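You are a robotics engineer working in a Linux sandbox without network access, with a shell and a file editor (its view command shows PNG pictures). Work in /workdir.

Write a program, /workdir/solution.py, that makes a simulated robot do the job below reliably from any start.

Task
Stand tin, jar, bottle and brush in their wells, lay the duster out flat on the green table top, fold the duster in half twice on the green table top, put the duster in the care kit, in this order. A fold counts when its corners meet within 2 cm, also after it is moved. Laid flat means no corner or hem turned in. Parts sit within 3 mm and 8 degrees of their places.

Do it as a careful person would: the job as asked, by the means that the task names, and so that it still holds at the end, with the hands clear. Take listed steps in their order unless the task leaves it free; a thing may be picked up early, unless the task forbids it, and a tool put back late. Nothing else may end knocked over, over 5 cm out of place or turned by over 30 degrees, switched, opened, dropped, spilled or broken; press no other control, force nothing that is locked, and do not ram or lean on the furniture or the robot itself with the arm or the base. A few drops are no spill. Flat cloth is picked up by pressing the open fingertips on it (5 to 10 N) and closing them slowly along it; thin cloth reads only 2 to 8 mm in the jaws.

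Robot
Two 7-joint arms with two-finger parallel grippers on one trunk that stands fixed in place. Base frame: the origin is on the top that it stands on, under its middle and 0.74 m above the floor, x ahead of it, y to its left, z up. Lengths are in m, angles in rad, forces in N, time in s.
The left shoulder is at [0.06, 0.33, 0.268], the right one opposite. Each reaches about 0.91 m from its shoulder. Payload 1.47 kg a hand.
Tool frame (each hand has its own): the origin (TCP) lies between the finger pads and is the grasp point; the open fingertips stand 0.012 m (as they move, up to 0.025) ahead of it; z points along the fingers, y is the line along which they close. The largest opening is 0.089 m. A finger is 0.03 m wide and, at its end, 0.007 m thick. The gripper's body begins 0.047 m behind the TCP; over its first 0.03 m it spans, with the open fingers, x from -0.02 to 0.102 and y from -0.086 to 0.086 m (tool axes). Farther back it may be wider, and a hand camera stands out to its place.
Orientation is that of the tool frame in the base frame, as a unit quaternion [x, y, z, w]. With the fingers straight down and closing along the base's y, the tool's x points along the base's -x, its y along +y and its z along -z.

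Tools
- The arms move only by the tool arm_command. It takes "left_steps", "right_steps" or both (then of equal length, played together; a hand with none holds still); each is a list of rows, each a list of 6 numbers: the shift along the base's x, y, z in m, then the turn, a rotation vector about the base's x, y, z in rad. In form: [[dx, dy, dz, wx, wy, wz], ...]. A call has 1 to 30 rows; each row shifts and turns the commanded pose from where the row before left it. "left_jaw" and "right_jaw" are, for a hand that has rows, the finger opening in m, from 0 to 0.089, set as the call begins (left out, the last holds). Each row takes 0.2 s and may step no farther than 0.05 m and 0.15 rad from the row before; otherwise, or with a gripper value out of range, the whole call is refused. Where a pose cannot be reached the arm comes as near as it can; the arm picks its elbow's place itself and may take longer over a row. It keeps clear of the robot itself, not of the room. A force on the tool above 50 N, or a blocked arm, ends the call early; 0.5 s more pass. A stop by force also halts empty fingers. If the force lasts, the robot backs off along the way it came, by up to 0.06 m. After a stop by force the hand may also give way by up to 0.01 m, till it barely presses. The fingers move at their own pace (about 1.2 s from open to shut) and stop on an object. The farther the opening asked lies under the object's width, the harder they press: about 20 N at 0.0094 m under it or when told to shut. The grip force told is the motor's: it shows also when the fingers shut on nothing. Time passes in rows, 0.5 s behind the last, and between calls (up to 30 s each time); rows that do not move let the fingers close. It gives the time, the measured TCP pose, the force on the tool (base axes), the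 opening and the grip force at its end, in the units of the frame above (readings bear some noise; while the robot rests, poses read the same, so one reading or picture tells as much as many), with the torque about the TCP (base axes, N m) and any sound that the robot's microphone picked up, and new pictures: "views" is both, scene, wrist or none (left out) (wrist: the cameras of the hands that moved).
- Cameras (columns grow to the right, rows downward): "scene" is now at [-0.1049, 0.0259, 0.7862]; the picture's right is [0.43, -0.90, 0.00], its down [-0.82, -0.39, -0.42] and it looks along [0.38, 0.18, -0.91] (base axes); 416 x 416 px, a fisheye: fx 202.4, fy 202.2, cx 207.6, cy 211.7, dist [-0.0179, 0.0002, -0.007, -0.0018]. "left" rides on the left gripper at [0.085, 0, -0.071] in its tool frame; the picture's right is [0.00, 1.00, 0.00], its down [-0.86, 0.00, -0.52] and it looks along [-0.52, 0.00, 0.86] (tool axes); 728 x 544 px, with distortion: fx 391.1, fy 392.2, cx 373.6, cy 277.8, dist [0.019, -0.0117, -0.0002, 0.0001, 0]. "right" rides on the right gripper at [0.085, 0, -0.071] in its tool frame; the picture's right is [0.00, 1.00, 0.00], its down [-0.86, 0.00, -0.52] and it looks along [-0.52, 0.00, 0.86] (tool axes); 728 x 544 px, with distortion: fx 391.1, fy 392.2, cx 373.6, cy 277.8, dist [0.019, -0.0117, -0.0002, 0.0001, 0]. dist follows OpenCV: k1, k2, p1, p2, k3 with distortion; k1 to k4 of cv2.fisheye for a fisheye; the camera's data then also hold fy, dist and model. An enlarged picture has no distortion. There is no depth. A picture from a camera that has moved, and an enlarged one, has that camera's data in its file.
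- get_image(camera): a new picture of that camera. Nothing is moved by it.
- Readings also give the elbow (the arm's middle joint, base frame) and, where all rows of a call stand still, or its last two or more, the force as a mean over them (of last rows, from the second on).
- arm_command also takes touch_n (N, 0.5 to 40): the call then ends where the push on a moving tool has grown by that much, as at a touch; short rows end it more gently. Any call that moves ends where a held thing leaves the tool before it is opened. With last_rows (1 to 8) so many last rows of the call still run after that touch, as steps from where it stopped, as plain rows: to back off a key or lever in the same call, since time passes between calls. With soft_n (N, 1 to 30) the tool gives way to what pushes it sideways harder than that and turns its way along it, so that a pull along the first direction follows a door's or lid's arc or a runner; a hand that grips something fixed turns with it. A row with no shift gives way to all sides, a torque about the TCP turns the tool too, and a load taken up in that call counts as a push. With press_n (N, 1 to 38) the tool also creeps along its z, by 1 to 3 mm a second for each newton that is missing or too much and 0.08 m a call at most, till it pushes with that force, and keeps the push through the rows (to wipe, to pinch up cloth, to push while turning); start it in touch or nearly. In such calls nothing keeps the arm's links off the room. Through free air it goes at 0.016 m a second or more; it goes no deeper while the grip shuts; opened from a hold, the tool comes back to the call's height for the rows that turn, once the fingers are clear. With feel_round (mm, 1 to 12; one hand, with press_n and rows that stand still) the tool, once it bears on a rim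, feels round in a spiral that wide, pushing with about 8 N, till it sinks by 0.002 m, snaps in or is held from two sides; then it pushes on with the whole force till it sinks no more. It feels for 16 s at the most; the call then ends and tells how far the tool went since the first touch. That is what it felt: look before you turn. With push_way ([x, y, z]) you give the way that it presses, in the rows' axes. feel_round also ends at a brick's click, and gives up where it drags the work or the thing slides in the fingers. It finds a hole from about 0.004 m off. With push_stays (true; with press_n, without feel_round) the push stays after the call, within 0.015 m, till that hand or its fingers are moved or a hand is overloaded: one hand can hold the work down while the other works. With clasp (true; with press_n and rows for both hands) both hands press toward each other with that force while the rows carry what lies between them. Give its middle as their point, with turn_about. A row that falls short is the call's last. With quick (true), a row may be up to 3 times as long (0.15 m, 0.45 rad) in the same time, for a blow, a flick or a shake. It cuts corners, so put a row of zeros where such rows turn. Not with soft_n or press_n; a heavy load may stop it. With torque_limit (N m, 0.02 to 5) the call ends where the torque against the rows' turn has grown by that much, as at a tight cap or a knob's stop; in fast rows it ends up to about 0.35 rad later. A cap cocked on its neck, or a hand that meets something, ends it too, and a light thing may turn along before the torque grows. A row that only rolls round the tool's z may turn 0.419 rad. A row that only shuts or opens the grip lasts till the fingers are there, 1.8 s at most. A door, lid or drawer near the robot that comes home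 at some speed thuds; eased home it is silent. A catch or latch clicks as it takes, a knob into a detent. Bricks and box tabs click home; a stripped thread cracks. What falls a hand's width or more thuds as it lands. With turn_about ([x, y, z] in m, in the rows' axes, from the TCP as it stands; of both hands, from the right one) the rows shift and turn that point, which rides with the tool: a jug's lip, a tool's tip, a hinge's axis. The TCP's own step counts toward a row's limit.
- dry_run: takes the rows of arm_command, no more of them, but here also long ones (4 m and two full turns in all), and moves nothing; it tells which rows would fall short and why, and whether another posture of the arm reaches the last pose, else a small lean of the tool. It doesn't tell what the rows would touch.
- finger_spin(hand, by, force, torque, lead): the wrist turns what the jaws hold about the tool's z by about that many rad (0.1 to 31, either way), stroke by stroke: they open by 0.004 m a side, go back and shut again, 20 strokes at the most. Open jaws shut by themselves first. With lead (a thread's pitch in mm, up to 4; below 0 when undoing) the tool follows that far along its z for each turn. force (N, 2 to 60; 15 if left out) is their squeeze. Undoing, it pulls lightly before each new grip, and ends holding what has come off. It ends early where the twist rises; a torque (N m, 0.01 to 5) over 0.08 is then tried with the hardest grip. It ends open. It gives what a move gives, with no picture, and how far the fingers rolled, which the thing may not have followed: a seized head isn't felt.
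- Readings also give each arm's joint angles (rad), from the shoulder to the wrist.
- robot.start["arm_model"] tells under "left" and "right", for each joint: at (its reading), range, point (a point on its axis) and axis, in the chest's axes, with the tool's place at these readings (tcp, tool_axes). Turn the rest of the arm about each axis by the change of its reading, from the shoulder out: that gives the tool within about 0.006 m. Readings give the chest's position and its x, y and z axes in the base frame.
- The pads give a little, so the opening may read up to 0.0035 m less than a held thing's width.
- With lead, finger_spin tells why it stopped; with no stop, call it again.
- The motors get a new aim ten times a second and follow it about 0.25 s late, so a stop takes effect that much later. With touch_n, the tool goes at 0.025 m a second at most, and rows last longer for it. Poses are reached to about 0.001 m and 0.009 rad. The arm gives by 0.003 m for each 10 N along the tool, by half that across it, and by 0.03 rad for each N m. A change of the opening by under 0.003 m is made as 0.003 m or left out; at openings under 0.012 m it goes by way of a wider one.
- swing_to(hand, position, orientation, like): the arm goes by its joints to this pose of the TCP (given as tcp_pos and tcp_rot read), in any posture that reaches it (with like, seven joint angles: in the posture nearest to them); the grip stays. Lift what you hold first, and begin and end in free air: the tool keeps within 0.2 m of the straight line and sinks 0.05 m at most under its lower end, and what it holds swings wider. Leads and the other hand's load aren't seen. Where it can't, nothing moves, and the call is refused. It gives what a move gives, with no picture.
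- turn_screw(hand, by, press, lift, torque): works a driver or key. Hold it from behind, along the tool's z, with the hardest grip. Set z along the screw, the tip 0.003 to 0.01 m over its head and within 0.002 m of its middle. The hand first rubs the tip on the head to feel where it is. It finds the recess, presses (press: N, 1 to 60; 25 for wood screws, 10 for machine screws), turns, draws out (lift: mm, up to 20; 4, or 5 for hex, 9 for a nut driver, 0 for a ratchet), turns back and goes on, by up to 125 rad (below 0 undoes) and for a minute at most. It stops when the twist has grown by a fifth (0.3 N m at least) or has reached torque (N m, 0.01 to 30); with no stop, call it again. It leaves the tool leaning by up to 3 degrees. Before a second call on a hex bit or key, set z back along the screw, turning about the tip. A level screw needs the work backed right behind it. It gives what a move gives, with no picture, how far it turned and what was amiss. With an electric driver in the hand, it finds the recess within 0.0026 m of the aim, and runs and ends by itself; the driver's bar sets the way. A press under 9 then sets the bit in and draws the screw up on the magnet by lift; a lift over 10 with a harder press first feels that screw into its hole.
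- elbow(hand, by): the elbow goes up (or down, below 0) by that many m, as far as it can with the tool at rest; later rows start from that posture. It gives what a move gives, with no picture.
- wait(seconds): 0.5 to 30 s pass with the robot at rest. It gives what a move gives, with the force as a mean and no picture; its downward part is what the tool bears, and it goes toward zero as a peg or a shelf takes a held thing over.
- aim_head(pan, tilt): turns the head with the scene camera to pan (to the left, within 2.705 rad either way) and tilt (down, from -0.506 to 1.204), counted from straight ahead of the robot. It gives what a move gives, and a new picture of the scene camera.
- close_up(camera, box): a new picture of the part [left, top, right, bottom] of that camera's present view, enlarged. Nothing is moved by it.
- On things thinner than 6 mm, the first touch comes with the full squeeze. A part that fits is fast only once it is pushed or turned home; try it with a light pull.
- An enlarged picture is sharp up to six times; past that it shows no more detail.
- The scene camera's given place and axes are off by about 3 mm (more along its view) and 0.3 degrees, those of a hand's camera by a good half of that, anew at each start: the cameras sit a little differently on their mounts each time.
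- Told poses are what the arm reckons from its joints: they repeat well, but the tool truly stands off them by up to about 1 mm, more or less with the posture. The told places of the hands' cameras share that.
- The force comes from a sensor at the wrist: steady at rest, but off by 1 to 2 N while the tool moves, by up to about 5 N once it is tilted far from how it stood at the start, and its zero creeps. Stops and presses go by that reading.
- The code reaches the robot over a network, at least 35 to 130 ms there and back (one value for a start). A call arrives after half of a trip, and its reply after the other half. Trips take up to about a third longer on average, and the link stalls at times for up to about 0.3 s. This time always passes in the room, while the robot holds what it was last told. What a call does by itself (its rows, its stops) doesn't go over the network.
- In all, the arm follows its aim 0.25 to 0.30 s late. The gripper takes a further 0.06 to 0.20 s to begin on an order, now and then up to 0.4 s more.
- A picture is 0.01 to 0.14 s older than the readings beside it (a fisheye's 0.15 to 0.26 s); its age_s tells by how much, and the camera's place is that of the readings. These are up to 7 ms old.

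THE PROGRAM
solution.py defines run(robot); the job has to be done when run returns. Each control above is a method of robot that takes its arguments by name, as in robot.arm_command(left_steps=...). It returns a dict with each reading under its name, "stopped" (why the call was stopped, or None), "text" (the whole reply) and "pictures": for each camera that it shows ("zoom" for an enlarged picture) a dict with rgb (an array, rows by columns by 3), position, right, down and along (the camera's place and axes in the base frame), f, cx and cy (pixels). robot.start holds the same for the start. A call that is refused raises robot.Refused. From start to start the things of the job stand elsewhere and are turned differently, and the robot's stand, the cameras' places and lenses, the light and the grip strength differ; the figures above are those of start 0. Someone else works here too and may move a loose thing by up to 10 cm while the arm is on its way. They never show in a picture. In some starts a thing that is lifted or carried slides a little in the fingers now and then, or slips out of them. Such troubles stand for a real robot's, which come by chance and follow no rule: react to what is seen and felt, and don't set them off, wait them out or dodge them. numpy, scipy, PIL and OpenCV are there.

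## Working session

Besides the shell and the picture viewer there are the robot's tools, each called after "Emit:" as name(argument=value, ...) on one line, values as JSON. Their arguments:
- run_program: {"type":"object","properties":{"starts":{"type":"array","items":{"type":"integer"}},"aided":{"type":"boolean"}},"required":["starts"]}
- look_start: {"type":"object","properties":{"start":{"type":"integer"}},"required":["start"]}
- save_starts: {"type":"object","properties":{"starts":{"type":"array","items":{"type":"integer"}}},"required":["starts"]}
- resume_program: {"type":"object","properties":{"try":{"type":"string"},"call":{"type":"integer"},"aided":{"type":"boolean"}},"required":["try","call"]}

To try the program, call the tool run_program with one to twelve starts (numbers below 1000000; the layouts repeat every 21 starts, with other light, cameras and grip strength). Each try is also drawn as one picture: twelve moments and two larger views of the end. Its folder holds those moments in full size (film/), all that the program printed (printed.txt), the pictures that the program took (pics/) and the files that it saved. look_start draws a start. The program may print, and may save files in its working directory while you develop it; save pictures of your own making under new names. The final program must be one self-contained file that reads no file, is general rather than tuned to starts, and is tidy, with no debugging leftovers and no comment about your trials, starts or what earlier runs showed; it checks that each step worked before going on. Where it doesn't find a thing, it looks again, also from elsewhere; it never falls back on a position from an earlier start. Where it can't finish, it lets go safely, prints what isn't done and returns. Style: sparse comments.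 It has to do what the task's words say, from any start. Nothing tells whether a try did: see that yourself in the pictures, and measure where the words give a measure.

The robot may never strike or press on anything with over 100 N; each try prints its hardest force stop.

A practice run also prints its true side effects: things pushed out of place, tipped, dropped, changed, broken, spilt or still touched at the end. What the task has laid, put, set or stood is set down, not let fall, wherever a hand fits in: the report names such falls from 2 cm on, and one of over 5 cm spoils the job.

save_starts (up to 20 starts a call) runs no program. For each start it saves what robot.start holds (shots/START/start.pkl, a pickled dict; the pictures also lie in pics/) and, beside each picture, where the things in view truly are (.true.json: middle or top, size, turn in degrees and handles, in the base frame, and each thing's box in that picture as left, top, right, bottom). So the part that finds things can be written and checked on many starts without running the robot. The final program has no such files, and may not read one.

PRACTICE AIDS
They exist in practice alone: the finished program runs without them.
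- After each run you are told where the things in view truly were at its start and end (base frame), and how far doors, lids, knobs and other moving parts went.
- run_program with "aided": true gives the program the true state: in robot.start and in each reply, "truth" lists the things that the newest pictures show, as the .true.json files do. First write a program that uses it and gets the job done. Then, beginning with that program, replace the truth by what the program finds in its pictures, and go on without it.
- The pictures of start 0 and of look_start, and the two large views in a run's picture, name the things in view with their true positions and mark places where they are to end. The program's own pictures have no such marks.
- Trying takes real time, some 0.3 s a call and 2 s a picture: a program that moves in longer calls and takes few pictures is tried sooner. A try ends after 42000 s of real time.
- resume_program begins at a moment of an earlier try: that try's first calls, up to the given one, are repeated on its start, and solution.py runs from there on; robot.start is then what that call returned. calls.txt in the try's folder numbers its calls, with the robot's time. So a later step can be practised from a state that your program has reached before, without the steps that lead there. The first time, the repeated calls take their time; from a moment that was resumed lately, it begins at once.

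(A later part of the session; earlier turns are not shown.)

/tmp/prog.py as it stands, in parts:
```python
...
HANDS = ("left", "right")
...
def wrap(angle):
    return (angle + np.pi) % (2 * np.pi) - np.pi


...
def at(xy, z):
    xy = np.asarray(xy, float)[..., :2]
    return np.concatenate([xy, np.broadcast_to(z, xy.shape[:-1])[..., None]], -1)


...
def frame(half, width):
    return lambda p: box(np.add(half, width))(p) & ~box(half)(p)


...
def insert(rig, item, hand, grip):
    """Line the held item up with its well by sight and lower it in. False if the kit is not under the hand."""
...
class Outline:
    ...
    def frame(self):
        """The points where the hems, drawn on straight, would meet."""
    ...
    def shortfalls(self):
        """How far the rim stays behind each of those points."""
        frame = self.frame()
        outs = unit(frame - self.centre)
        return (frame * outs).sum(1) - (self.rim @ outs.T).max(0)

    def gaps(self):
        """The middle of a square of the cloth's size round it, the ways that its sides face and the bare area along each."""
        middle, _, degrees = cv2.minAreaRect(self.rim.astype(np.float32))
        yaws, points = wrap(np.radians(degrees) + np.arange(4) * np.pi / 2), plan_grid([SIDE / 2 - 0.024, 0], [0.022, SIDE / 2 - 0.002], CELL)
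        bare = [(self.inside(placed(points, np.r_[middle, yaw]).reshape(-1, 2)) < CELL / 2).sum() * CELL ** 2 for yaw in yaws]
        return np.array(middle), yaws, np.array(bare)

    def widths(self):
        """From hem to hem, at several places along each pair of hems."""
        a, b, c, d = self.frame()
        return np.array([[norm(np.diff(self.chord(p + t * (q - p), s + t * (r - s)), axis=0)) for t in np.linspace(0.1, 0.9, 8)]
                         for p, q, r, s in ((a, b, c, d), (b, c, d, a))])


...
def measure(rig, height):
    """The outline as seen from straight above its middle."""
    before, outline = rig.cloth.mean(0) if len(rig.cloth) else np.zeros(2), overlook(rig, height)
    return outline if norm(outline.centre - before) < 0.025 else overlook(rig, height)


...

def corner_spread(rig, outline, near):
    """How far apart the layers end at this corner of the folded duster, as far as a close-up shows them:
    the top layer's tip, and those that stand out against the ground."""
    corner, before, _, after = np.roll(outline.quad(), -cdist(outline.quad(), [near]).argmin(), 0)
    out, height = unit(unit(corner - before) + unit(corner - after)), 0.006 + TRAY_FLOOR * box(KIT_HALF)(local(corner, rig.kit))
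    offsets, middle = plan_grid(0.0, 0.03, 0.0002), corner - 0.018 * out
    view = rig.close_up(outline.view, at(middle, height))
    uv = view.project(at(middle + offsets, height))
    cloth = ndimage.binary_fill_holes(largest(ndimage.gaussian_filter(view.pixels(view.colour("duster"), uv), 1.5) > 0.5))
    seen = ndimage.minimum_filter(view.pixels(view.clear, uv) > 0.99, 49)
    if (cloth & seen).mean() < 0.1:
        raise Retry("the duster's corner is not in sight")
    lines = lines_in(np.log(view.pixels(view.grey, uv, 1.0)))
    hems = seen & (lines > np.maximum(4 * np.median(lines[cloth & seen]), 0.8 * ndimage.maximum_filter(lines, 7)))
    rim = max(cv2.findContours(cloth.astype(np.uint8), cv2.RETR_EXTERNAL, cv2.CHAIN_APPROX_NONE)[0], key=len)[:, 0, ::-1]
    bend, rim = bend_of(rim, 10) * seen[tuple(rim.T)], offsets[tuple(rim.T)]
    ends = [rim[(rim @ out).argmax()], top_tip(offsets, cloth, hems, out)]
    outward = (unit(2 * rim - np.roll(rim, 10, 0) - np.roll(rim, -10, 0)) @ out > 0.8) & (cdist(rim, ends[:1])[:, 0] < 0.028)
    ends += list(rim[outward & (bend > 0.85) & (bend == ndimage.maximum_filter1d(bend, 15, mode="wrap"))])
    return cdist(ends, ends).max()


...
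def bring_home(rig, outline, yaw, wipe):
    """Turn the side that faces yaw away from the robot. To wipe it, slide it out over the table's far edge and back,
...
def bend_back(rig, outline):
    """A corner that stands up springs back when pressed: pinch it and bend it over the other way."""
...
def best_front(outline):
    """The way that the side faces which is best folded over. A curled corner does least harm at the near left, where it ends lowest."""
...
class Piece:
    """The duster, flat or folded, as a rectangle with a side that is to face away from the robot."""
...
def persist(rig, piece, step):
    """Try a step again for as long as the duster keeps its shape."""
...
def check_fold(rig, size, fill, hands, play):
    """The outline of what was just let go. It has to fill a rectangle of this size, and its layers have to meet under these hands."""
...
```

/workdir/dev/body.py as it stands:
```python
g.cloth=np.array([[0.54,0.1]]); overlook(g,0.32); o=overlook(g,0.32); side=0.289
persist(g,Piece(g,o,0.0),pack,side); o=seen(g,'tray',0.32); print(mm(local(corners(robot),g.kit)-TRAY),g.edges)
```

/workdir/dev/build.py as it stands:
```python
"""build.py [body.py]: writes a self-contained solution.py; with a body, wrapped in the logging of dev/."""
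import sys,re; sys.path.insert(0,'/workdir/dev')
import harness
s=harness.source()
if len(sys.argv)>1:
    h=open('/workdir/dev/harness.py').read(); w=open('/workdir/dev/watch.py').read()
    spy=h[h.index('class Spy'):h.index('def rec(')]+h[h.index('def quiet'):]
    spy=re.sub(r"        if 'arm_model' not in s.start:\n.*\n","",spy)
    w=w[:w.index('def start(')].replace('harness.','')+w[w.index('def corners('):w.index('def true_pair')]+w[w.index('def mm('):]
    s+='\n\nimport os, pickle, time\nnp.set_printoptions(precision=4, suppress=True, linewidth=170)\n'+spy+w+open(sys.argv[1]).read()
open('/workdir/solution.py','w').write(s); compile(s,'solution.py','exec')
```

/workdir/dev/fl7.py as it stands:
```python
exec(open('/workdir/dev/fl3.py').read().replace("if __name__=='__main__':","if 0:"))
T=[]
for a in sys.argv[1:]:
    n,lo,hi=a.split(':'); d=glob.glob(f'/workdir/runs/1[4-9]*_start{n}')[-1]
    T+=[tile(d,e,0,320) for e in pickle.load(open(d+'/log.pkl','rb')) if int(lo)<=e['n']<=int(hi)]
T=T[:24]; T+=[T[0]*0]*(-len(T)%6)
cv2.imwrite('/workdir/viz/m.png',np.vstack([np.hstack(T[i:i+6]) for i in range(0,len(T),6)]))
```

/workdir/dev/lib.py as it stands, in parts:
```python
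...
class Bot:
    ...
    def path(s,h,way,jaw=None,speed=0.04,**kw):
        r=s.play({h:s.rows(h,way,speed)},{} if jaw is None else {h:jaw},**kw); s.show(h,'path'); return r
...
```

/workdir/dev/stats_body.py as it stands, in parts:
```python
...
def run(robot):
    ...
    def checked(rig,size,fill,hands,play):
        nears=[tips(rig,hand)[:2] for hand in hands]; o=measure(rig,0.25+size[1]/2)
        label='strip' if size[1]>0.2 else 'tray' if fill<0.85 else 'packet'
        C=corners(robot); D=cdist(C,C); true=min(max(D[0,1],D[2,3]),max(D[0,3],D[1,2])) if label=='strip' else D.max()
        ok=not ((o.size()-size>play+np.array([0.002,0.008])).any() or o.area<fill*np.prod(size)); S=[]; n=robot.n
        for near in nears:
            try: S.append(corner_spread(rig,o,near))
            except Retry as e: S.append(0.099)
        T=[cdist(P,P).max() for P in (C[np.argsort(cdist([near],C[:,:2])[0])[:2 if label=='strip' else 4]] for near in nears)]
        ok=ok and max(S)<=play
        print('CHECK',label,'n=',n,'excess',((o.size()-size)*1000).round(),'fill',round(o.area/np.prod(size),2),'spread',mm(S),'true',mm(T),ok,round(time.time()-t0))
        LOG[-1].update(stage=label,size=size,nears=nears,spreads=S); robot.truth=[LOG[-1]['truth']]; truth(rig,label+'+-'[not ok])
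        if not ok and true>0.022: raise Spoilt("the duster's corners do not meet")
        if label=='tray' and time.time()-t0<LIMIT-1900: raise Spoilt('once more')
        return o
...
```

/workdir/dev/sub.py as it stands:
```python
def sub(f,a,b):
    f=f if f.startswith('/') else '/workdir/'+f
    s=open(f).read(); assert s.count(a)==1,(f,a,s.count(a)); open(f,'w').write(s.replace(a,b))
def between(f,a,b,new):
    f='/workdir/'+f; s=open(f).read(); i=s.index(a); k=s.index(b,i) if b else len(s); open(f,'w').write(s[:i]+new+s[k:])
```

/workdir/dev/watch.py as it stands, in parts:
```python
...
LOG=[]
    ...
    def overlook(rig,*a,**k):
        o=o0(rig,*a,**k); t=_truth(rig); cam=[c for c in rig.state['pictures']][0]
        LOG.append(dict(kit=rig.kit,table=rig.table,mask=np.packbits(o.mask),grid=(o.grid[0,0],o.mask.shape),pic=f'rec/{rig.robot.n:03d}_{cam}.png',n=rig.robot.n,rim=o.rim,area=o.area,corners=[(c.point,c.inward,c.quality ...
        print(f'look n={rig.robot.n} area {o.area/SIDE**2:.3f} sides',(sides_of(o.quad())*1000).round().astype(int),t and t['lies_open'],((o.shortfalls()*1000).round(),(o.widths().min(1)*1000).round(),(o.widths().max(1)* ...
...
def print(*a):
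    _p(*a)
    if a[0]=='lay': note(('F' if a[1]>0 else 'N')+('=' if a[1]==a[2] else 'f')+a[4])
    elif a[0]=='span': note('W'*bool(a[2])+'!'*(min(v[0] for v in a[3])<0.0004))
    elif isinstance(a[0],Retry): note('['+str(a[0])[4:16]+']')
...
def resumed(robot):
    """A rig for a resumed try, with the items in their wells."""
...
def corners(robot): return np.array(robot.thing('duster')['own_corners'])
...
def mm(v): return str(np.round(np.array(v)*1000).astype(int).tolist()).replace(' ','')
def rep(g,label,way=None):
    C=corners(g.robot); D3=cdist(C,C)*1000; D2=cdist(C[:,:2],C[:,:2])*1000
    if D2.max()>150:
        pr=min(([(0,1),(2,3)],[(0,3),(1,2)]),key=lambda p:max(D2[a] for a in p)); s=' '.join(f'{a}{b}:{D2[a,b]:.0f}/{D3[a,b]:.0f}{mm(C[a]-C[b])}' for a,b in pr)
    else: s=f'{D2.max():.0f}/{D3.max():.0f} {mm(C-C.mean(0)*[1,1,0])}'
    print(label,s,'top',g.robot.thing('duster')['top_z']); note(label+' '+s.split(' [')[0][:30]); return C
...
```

View /workdir/viz/m.png

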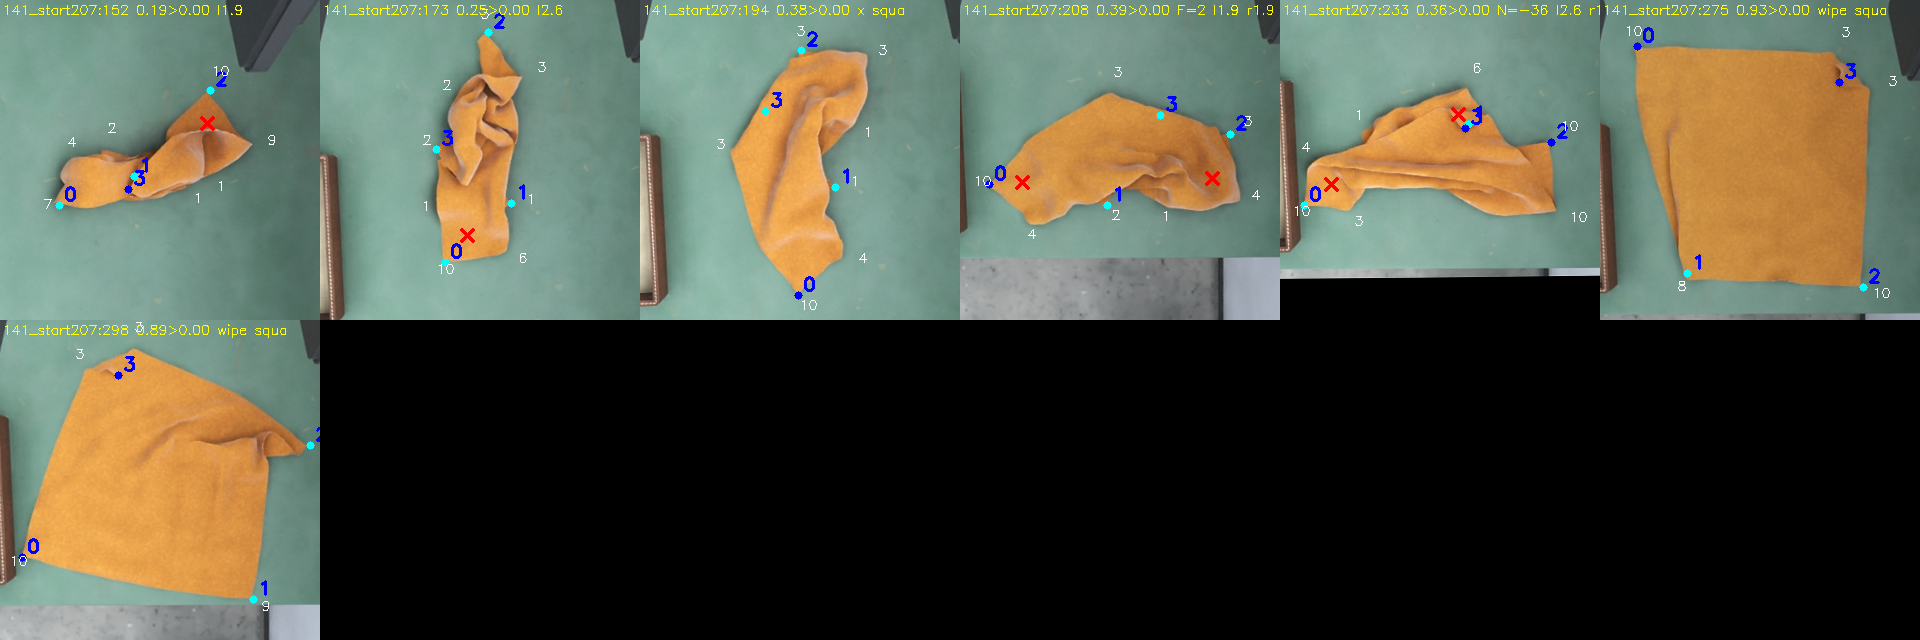

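```bash
cd /workdir && sed -i "s|d=glob.glob(f'/workdir/runs/1\[4-9\]\*_start{n}')\[-1\]|d=sorted(glob.glob(f'/workdir/runs/1[4-9]*_start{n}'))[-1]|" dev/fl7.py && python dev/fl7.py 207:0:300; cat dev/td.py; python dev/td.py 140 141 | head -90
```

```text
exec(open('/workdir/dev/smoke.py').read().split("if __name__")[0])
for pat in sys.argv[1:]:
  for d in sorted(glob.glob('/workdir/runs/'+pat+'_*')):
    L=pickle.load(open(d+'/log.pkl','rb')) if os.path.exists(d+'/log.pkl') else []; skip=False
    for k,e in enumerate(L):
        if e['area']<0.86*SIDE**2: skip=False; continue
        if skip: continue
        o=outline_of(e); C=np.array(e['truth']['own_corners']); F=o.frame(); S=o.shortfalls(); I=cdist(C[:,:2],F).argmin(1)
        pos=lambda p:'nf'[int(p[0]>o.centre[0])]+'rl'[int(p[1]>o.centre[1])]
        print(d[-3:],f"{e['n']:4d} {o.share:.2f} w{o.widths().min()*1000:.0f}",' | '.join(f"{pos(F[j])} s{S[j]*1000:3.0f} d{norm(F[j]-c[:2])*1000:3.0f} z{c[2]*1000:2.0f}" for c,j in zip(C,I)),e.get('stage',''),e['note'][:40]); skip=e.get('stage')=='flat'
168  284 0.96 w264 fr s  4 d  7 z 1 | fl s  1 d 17 z 5 | nl s -4 d 10 z 1 | nr s  4 d  4 z 1   wipe squa
168  304 0.98 w279 fr s  2 d  4 z 1 | fl s  2 d  0 z 4 | nl s -4 d  7 z 1 | nr s  5 d  3 z 1 flat  fold
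168  713 0.96 w271 nr s  1 d  3 z 9 | nl s  1 d  5 z 1 | fl s  1 d 11 z 1 | fr s -1 d  6 z 1   wipe squa
168  742 1.00 w284 nl s -2 d  1 z 9 | fl s  3 d  2 z 1 | fr s  2 d  1 z 1 | nr s -0 d  4 z 1 flat  fold
168 1089 0.93 w257 fr s -1 d  5 z 6 | nr s 29 d 35 z 1 | nl s -6 d 12 z 1 | fl s -7 d 14 z 6   wipe squa
168 1116 0.99 w274 nl s  1 d  3 z 5 | fl s 17 d 21 z 1 | fr s  1 d  3 z 2 | nr s -8 d 11 z 4   bend
168 1126 0.99 w271 nl s -1 d  2 z 5 | fl s 25 d 36 z 1 | fr s  1 d  2 z 3 | nr s -9 d 11 z 5   bend
168 1136 1.00 w271 nl s -0 d  2 z 5 | fl s 28 d 41 z 1 | fr s  0 d  2 z 3 | nr s -7 d 10 z 5   wipe squa
168 1166 0.94 w254 fr s  1 d  4 z 6 | nr s 31 d 49 z 7 | nl s -5 d 13 z 1 | fl s -5 d  9 z 2   wipe squa
168 1191 0.91 w266 nr s -9 d 22 z 4 | nl s 31 d 49 z 7 | fl s -2 d 11 z 1 | fr s -2 d  7 z 0  
169  479 0.86 w236 fr s  5 d  8 z10 | fl s -3 d 19 z14 | nl s 22 d 65 z 1 | nr s -2 d  4 z 2   wipe squa
169  507 0.86 w244 nl s  2 d  3 z10 | nr s  2 d  7 z17 | fr s-11 d 19 z 1 | fl s  0 d  2 z 2   wipe squa
169  533 0.95 w257 nr s  2 d  1 z10 | fr s -0 d  6 z16 | fl s  2 d 10 z15 | nl s -7 d 13 z 2   wipe squa
169  561 0.97 w278 fl s -1 d  2 z11 | nl s -1 d  5 z16 | nr s -1 d  5 z 6 | fr s -1 d  3 z 1 flat  fold
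171  285 0.99 w284 nr s  1 d  3 z 2 | fr s  7 d 13 z13 | fl s -1 d  5 z 1 | nl s  6 d  5 z 1 flat  fold
171  822 0.87 w228 nr s 10 d 38 z 1 | nl s  6 d 77 z 2 | fl s  4 d  6 z 6 | fr s  4 d 44 z 1   wipe squa
171  848 0.92 w234 fr s  3 d  2 z 6 | nr s  1 d 75 z 2 | nl s  3 d  5 z 6 | fl s 13 d 56 z 1   wipe squa
171  881 0.94 w247 nl s  2 d  1 z 6 | fl s 44 d 95 z 1 | fr s -1 d  4 z 6 | nr s 12 d 58 z 1   wipe squa
171  907 0.98 w253 fl s  1 d  1 z 5 | fr s  1 d  6 z 1 | nr s  2 d  3 z 4 | nl s 11 d 59 z 1   wipe squa
171  943 0.99 w280 nr s  4 d  2 z 6 | nl s -1 d  5 z 1 | fl s -2 d  2 z 6 | fr s  1 d  2 z 7 flat  fold
172  363 0.87 w229 nl s 14 d 13 z 2 | fl s  7 d  4 z 1 | fr s -1 d  5 z 3 | nr s -6 d 39 z 9   wipe squa
172  391 0.89 w238 fr s  7 d  4 z 3 | nr s  9 d  9 z 1 | nl s -0 d  1 z 2 | fl s -4 d 38 z 7   wipe squa
172  655 1.01 w285 fr s  7 d  5 z 5 | nr s  7 d  6 z 1 | nl s  4 d  5 z 2 | fl s  7 d  8 z 1   wipe squa
172  679 0.99 w284 fl s  6 d  5 z 6 | fr s  5 d  2 z 1 | nr s  1 d  2 z 2 | nl s 15 d 30 z 1   wipe squa
172  705 1.02 w288 nr s  8 d  9 z 5 | nl s  5 d  4 z 1 | fl s  3 d  1 z 2 | fr s  8 d  4 z 1 flat  fold
172 1027 0.93 w242 nr s 10 d 16 z 8 | nl s 34 d 65 z 3 | fl s  2 d  1 z 3 | fr s  4 d 42 z11   wipe squa
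172 1050 0.87 w236 fr s  5 d  4 z 6 | nr s 16 d 50 z 5 | nl s-25 d 30 z 9 | fl s  5 d  5 z 1   wipe squa
172 1076 0.97 w263 nl s  5 d  6 z 6 | fl s  6 d  9 z 1 | fr s  2 d  1 z 5 | nr s 13 d 25 z 1   wipe squa
172 1100 1.00 w284 fl s  2 d  2 z 6 | fr s  6 d  4 z 1 | nr s -2 d  4 z 6 | nl s 14 d 28 z 1 flat  fold
173  250 0.98 w275 nr s -0 d  3 z10 | nl s  5 d  5 z 1 | fl s -0 d  5 z 1 | fr s  2 d  1 z 1   x squa
173  294 0.95 w259 fr s  0 d  1 z 8 | nr s 12 d 29 z 1 | nl s  1 d  2 z 1 | fl s 22 d 50 z 1   wipe squa
173  322 0.98 w275 nr s -1 d  2 z 8 | nl s  6 d  7 z 1 | fl s  2 d  5 z 1 | fr s  7 d  6 z 1   wipe squa
173  353 0.98 w277 fl s -1 d  3 z 6 | fr s  2 d  2 z 1 | nr s  2 d  4 z 1 | nl s 13 d 12 z 1   wipe squa
173  378 1.00 w279 fr s -2 d  4 z 6 | nr s  3 d  3 z 1 | nl s  2 d  3 z 1 | fl s  7 d  6 z 1 flat  fold
174  350 0.95 w266 fl s  3 d  5 z 7 | fr s 29 d 52 z 1 | nr s  1 d  6 z11 | nl s  3 d  6 z 6   wipe squa
174  371 0.97 w279 fl s  1 d  1 z 6 | fr s  8 d  5 z 1 | nr s  1 d  5 z11 | nl s  6 d 10 z 6 flat  fold
174  611 0.95 w257 fr s  3 d  4 z 2 | fl s 13 d 17 z 1 | nl s  2 d  6 z 1 | nr s  6 d 46 z 1   wipe squa
174  644 0.97 w275 nl s  3 d  4 z 2 | nr s 14 d 14 z 1 | fr s  3 d  4 z 1 | fl s -4 d  5 z 1   wipe squa
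174  674 0.95 w270 nr s -0 d  6 z 2 | fr s 14 d 16 z 1 | fl s  2 d  5 z 0 | nl s -1 d  4 z 1   wipe squa
174  700 0.97 w275 nl s  3 d  4 z 2 | nr s 14 d 15 z 1 | fr s  3 d  6 z 1 | fl s  1 d  3 z 1   bend
174  710 0.99 w280 nl s  2 d  2 z 2 | nr s 18 d 12 z 1 | fr s  2 d  5 z 1 | fl s  1 d  2 z 1   bend
174  720 1.00 w283 nl s  2 d  2 z 3 | nr s 19 d 31 z 1 | fr s  2 d  5 z 1 | fl s  1 d  2 z 1   squa
174  779 1.00 w280 fr s  0 d  5 z 3 | fl s 16 d 16 z 1 | nl s  2 d 10 z 1 | nr s  5 d  5 z 4   wipe squa
174  808 1.00 w278 nr s  2 d  2 z 2 | fr s 16 d 14 z 1 | fl s -1 d  5 z 1 | nl s  6 d  7 z 4   bend
174  818 1.00 w280 nr s  1 d  3 z 3 | fr s 20 d 15 z 1 | fl s -1 d  5 z 1 | nl s  4 d  6 z 4   bend
174  828 1.02 w283 nr s  1 d  4 z 3 | fr s 20 d 13 z 1 | fl s -0 d  4 z 1 | nl s  4 d  5 z 4   x squa
174  844 0.91 w252 fl s  1 d  4 z 3 | nl s 23 d 18 z 1 | nr s -2 d  7 z 1 | fr s  5 d  3 z 4   F=19 l2.3 r2.1 s214 
174  880 0.99 w280 fl s  4 d  6 z 1 | nl s 14 d 15 z 1 | nr s -1 d  7 z 1 | fr s -3 d  4 z11   wipe squa
174  908 0.96 w274 nr s  2 d  4 z 1 | fr s 15 d 13 z 1 | fl s -3 d  5 z 1 | nl s -3 d  3 z10   wipe squa
174  932 0.98 w278 nl s  3 d  3 z 1 | nr s 20 d 14 z 1 | fr s -3 d  6 z 1 | fl s -0 d  4 z 2   bend
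174  942 1.00 w282 nl s  1 d  2 z 1 | nr s 20 d 11 z 1 | fr s -2 d  6 z 1 | fl s  0 d  4 z 1   bend
174  952 1.00 w282 nl s  1 d  2 z 1 | nr s 21 d 13 z 1 | fr s -2 d  6 z 1 | fl s -0 d  4 z 1   squa
174  998 1.00 w281 fr s  1 d  4 z 1 | fl s 12 d 13 z 1 | nl s -1 d  5 z 1 | nr s  2 d  3 z 5   wipe squa
174 1027 0.97 w278 nr s  1 d  2 z 1 | fr s 13 d 11 z 1 | fl s -1 d  3 z 1 | nl s  4 d  6 z 5 flat  fold
175  538 0.94 w268 nl s -9 d 11 z10 | nr s -6 d 19 z 1 | fr s  2 d  2 z 6 | fl s 18 d 37 z 1   wipe squa
175  574 0.97 w280 fr s -6 d  8 z10 | fl s -2 d 11 z 1 | nl s -0 d  2 z 7 | nr s 19 d 37 z 1   wipe squa
175  602 0.96 w275 fl s -8 d 10 z10 | nl s -3 d 16 z 1 | nr s  0 d  1 z 7 | fr s  9 d  8 z 1   N=11 l1.5 r2.0 s214 W
175  636 0.93 w239 fl s -5 d  7 z10 | nl s  7 d 33 z 2 | nr s  2 d  2 z 8 | fr s  8 d  9 z 1   wipe squa
175  669 0.97 w274 nr s -7 d 10 z11 | fr s  4 d  5 z 1 | fl s -3 d  4 z 8 | nl s  6 d  3 z 1   wipe squa
175  696 0.98 w279 nl s -5 d  7 z 9 | nr s  1 d 12 z 1 | fr s -3 d  4 z 8 | fl s  7 d  6 z 1 flat  fold
176  490 0.90 w243 fr s  8 d 25 z 1 | fl s  8 d 53 z 1 | nl s  4 d  5 z 8 | nr s  5 d  2 z 1   wipe squa
176  510 0.98 w283 fr s  8 d  8 z 6 | fl s 10 d 23 z10 | nl s  3 d  4 z 8 | nr s  6 d  3 z 1 flat  fold
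176  770 0.91 w230 nr s -9 d  9 z 1 | fr s 22 d 69 z 1 | fl s  6 d  7 z 6 | nl s  6 d  6 z 3   wipe squa
176  798 0.87 w229 fr s  1 d  2 z 1 | fl s  8 d 16 z 8 | nl s -1 d 10 z 4 | nr s  7 d  6 z 3   wipe squa
176  826 0.90 w257 nr s  2 d  3 z 1 | fr s  9 d 17 z 8 | fl s  5 d  4 z 4 | nl s  4 d  4 z 3   x squa
176  875 0.86 w225 fl s  2 d  6 z 8 | nl s  9 d 27 z 4 | nr s  0 d  3 z10 | fr s 12 d 12 z 3   wipe squa
176  906 0.92 w228 nr s -1 d  3 z 6 | fr s  8 d 34 z 1 | fl s -1 d  2 z 8 | nl s  7 d  6 z 4   wipe squa
176  933 0.91 w234 fr s  4 d  2 z 2 | fl s  7 d 16 z 8 | nl s  2 d  4 z 6 | nr s 10 d  8 z 3   wipe squa
177  335 0.96 w253 fl s  2 d  3 z 1 | fr s  8 d  3 z 1 | nr s  8 d 13 z13 | nl s 14 d 63 z 4   wipe squa
177  369 0.88 w236 nr s-25 d 39 z 7 | nl s  9 d  9 z 1 | fl s  8 d 13 z12 | fr s  5 d  2 z 1   wipe squa
177  394 0.92 w265 fr s-14 d 26 z 2 | nr s  7 d  4 z 1 | nl s  9 d 14 z11 | fl s  5 d  5 z 1   wipe squa
177  419 0.98 w270 fl s  1 d  1 z 1 | fr s  5 d  0 z 1 | nr s 11 d 12 z 3 | nl s  6 d  7 z 1   wipe squa
177  446 1.00 w285 nl s  3 d  3 z 1 | fl s  6 d  5 z 1 | fr s  8 d  8 z11 | nr s  5 d  3 z 1 flat  fold
177  920 0.97 w264 fr s -0 d  4 z 7 | fl s 13 d 21 z24 | nl s -1 d  4 z10 | nr s  1 d 26 z 1   wipe squa
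177  949 0.90 w259 nr s  4 d  5 z 6 | fr s 12 d 16 z23 | fl s-14 d 27 z 5 | nl s  1 d 31 z 1   wipe squa
177  975 0.91 w261 fr s  4 d  5 z 6 | fl s  7 d 15 z20 | nl s-13 d 31 z 2 | nr s  0 d 27 z 1   wipe squa
177 1009 1.00 w283 nl s  2 d  3 z 5 | nr s  5 d  8 z18 | fr s  3 d  7 z 4 | fl s  8 d 13 z 3 flat  fold
178  337 1.00 w277 nr s  4 d  6 z12 | fr s  7 d 12 z22 | fl s  5 d  4 z 1 | nl s  2 d  4 z 1   wipe squa
178  374 1.01 w282 fl s -0 d  3 z12 | nl s  5 d 12 z20 | nr s  7 d  5 z 1 | fr s  3 d  1 z 1   wipe squa
178  400 0.98 w281 nl s  4 d  8 z10 | nr s  5 d 12 z21 | fr s  8 d  6 z 1 | fl s  3 d  2 z 1 flat  fold
178  860 0.98 w264 fr s -3 d  4 z 9 | fl s  1 d  2 z 5 | nl s  8 d  8 z 1 | nr s -5 d  4 z 4   wipe squa
178  888 0.91 w255 nl s -1 d  6 z10 | nr s  3 d 11 z 5 | fr s  1 d  7 z 1 | fl s -2 d  4 z 3   wipe squa
178  916 1.01 w284 fr s  0 d  3 z 8 | fl s  1 d  1 z 4 | nl s  3 d  4 z 1 | nr s -4 d  6 z 2 flat  fold
190  439 0.92 w254 nr s 11 d 12 z 7 | nl s  3 d  1 z 1 | fl s -2 d  6 z 1 | fr s  5 d 28 z10   wipe squa
190  462 0.90 w257 fr s  5 d  5 z 5 | nr s  2 d  1 z 4 | nl s-16 d 18 z 4 | fl s  5 d  1 z 1   wipe squa
190  490 0.99 w280 nl s  3 d  2 z 6 | fl s  1 d  3 z 3 | fr s  1 d  8 z 2 | nr s  6 d  5 z 1 flat  fold
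191  303 1.01 w287 nr s  3 d  3 z 7 | fr s  1 d  3 z 7 | fl s  2 d  1 z 1 | nl s  6 d  8 z 1 flat  fold
191  819 1.00 w284 fl s  2 d  3 z 6 | nl s  8 d 14 z12 | nr s  8 d  5 z 1 | fr s  9 d  7 z 1   wipe squa
191  844 1.00 w285 fl s  3 d  3 z 5 | nl s  9 d 15 z11 | nr s  8 d  5 z 1 | fr s  7 d  3 z 1   wipe squa
191  873 0.88 w225 nr s -6 d 28 z 4 | fr s  9 d 10 z12 | fl s  7 d  5 z 1 | nl s 10 d  9 z 1   wipe squa
```

View /workdir/viz/m.png

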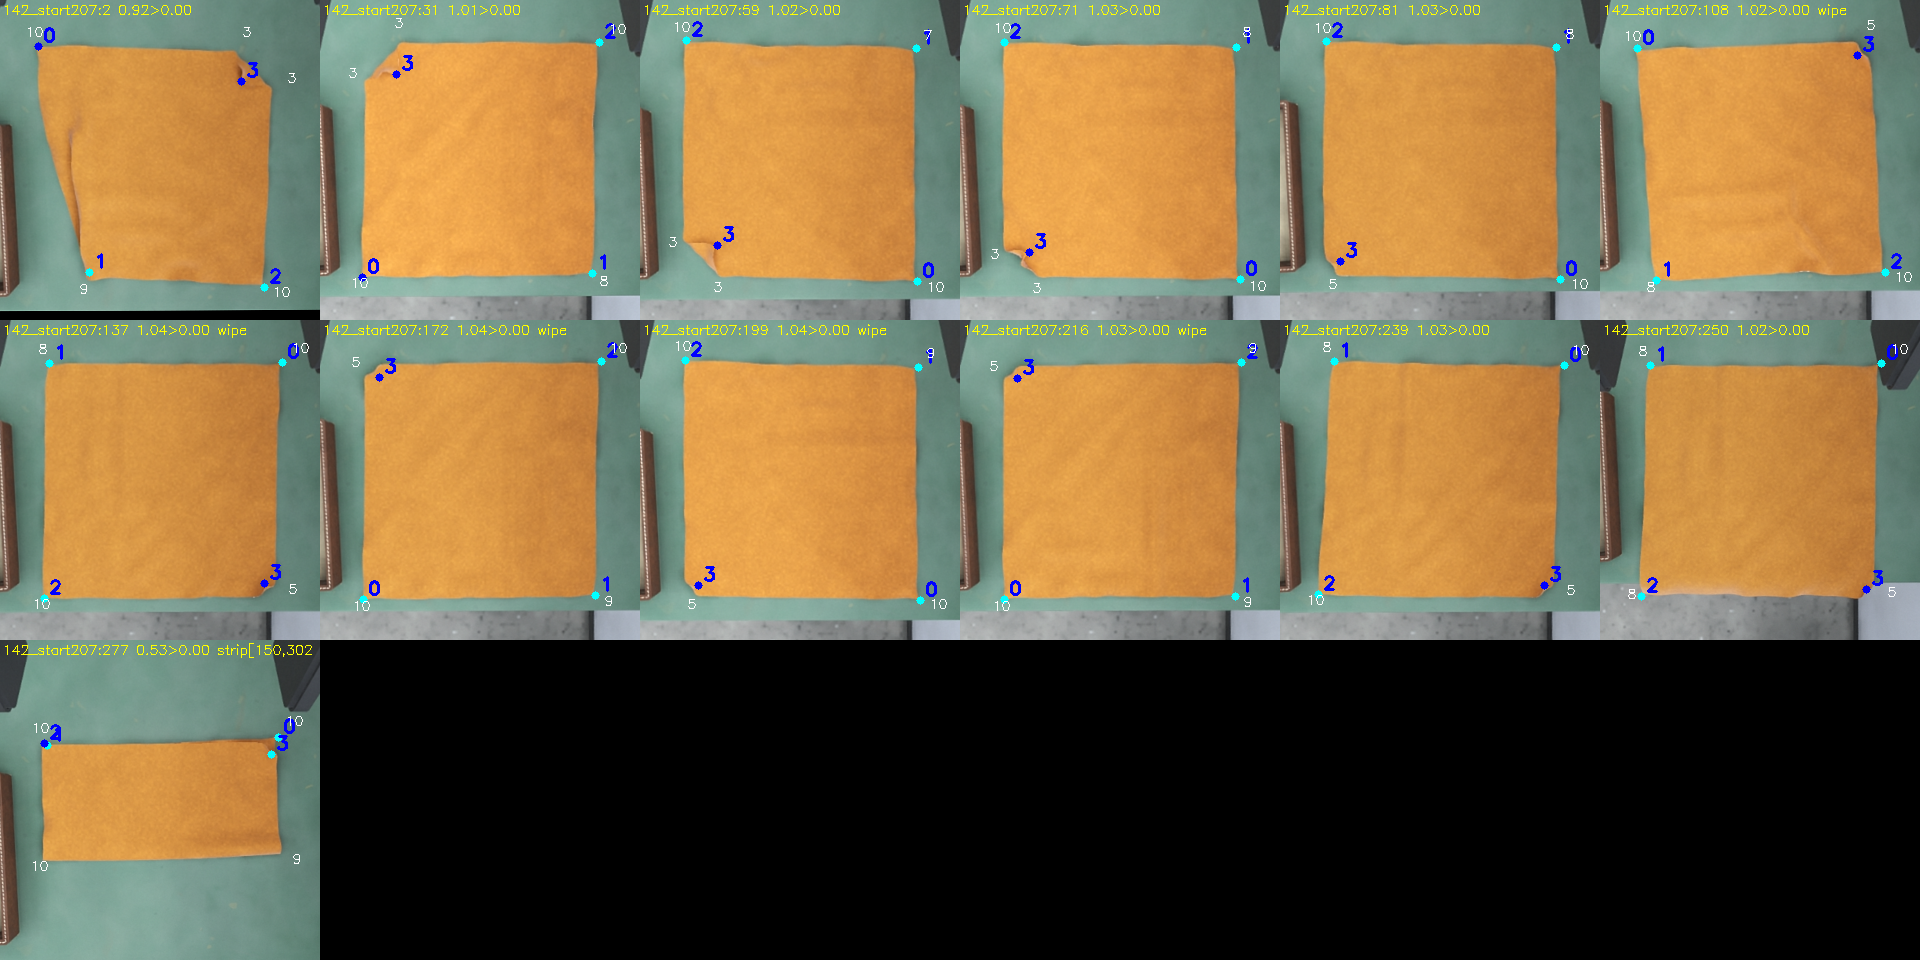

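```bash
cd /workdir && cat > dev/w_body.py <<'EOF'
import traceback
def run(robot):
    robot,g=resumed(robot); t0=time.time(); G=globals()
    c0=corner_spread
    def cs_(*a):
        s=c0(*a); print('spread',mm(s)); return s
    G['corner_spread']=cs_
    def turn(o,way,wipe):
        yaws=o.gaps()[1]; bring_home(g,o,yaws[np.abs(wrap(yaws-way)).argmin()],wipe); return measure(g,0.46)
    def chk(size,hands):
        o=check_fold(g,size,0.5,hands,0.1); robot.truth=[LOG[-1]['truth']]; rep(g,'true'); return o
    try:
        o=overlook(g); o=turn(o,-1.57,True)
        for k in range(5):
            print('bend',bend_back(g,o)); o=measure(g,0.46); print(mm(corners(robot)-at(o.frame()[cdist(corners(robot)[:,:2],o.frame()).argmin(1)],0.0)))
            if o.shortfalls().max()<0.007: break
        y=best_front(o); print('front',y)
        if abs(y)>0.4: o=turn(o,y,False)
        side=np.median(o.widths()); persist(g,Piece(g,o,0.0,(side,side)),fold); o=chk((side/2,side),HANDS)
        persist(g,Piece(g,o,-np.pi/2,(side,side/2)),fold); o=chk((side/2,side/2),['right'])
        persist(g,Piece(g,o,-np.pi/2,(side/2,side/2)),pack); o=chk((side/2,side/2),['right']); print('END',round(time.time()-t0))
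    except Exception: print('CRASH',traceback.format_exc()[-900:].replace('\n',' '))
EOF
(echo "import sys; sys.path.insert(0,'/workdir/dev')
import harness,time; harness.load(globals()); exec(open('/workdir/dev/watch.py').read())"; cat dev/w_body.py) > solution.py
```

```text
(no output)
```

Emit:
resume_program(try="141_start207", call=275, aided=true)

```text
start 207: the program ran to its end; ended at 1063 s after 242 calls; force stops 0; side effects: none; picture: runs/143_start207/film.png
truly, at the start (base frame, m): care kit middle [0.469, -0.193, 0.015], turned 93.0 degrees; horsehair brush middle [0.145, -0.204, 0.018], turned 128.0 degrees; balm tin middle [0.3, 0.002, 0.014], turned -175.0 degrees; wax jar middle [0.29, -0.12, 0.021], turned 0.0 degrees; lotion bottle middle [0.232, -0.288, 0.042], turned 171.0 degrees; duster middle [0.361, 0.215, 0.019], its own corners [[0.406, 0.109, 0.001], [0.37, 0.203, 0.001], [0.263, 0.298, 0.001], [0.387, 0.195, 0.035]], 20% lying open; green table top top [0.25, 0.012, 0.0], turned 0.0 degrees; care kit top [0.466, -0.142, 0.005], turned 93.0 degrees
truly, at the end (base frame, m): care kit middle [0.469, -0.193, 0.015], turned 93.0 degrees; horsehair brush middle [0.472, -0.291, 0.03], turned -177.0 degrees; balm tin middle [0.535, -0.276, 0.026], turned 154.0 degrees; wax jar middle [0.408, -0.272, 0.033], turned -40.0 degrees; lotion bottle middle [0.408, -0.318, 0.054], turned 53.0 degrees; duster middle [0.476, -0.146, 0.011], its own corners [[0.543, -0.21, 0.015], [0.543, -0.211, 0.012], [0.542, -0.211, 0.011], [0.536, -0.211, 0.009]], 25% lying open; green table top top [0.25, 0.012, 0.0], turned 0.0 degrees; care kit top [0.466, -0.142, 0.005], turned 93.0 degrees
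```

```bash
cd /workdir; grep -E "^## " runs/143_start207/trace.txt | cut -c1-190; python dev/fl7.py 207:0:300
```

```text
## look n=2 area 0.926 sides [296 297 219 249] 0.89 (array([27.,  9., -3.,  3.]), array([278., 231.]), array([298., 292.]))
## look n=31 area 1.016 sides [286 246 296 288] 0.97 (array([ 6.,  5., 22.,  3.]), array([272., 286.]), array([294., 296.]))
## bend True
## look n=42 area 1.025 sides [259 293 286 284] 0.98 (array([ 4., 25.,  4.,  7.]), array([282., 286.]), array([295., 295.]))
## [[-1,5,5],[-1,-3,1],[-1,1,1],[30,34,13]]
## bend True
## look n=52 area 1.034 sides [291 278 287 284] 0.99 (array([ 4., 13.,  4.,  7.]), array([292., 293.]), array([295., 296.]))
## [[-3,5,5],[-2,-2,1],[-1,1,1],[18,20,15]]
## bend True
## look n=62 area 1.033 sides [288 283 286 286] 1.0 (array([ 4., 12.,  2.,  8.]), array([292., 293.]), array([296., 296.]))
## [[-1,3,5],[-2,-3,1],[-1,1,1],[15,17,22]]
## bend True
## look n=72 area 1.035 sides [286 288 283 287] 0.98 (array([ 6.,  4., 12.,  2.]), array([292., 291.]), array([295., 295.]))
## [[0,4,5],[0,-4,1],[0,0,1],[15,16,22]]
## bend True
## look n=82 area 1.035 sides [288 283 285 287] 0.98 (array([ 3., 12.,  4.,  6.]), array([291., 291.]), array([295., 295.]))
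## [[-1,5,5],[-2,-2,1],[-2,1,1],[13,19,22]]
## front 1.5549222888013698
## look n=102 area 1.026 sides [289 283 286 281] 0.98 (array([ 6., 14.,  4.,  7.]), array([290., 288.]), array([296., 296.]))
## look n=116 area 1.023 sides [275 283 288 283] 0.98 (array([14., 12.,  4.,  6.]), array([291., 289.]), array([294., 295.]))
## look n=142 area 0.527 sides [294 142 300 145] 0.5 
## spread 0
## spread 0
## true 01:4/4[-3,-3,-1] 23:9/11[-8,5,6] top 0.015
## look n=160 area 0.515 sides [145 290 142 283] 0.49 
## look n=189 area 0.273 sides [148 144 148 144] 0.26 
## spread 0
## true 9/10 [[-1,-3,9],[0,-2,7],[-1,-2,7],[2,5,4]] top 0.02
## look n=202 area 0.273 sides [148 145 150 144] 0.26 
## look n=212 area 0.271 sides [146 145 148 144] 0.26 
## look n=241 area 0.248 sides [141 136 139 139] 0.25 
## spread 1
## true 7/9 [[2,1,15],[2,0,12],[1,0,11],[-5,0,9]] top 0.024
## END 870
```

```bash
cd /workdir && python - <<'EOF'
import sys; sys.path.insert(0,'/workdir/dev')
from sub import *
sub('dev/stats_body.py','play+np.array([0.002,0.008])','[0.017,0.023]')
EOF
python dev/build.py dev/stats_body.py; python -m pyflakes solution.py 2>/dev/null | head
```

```text
(no output)
```

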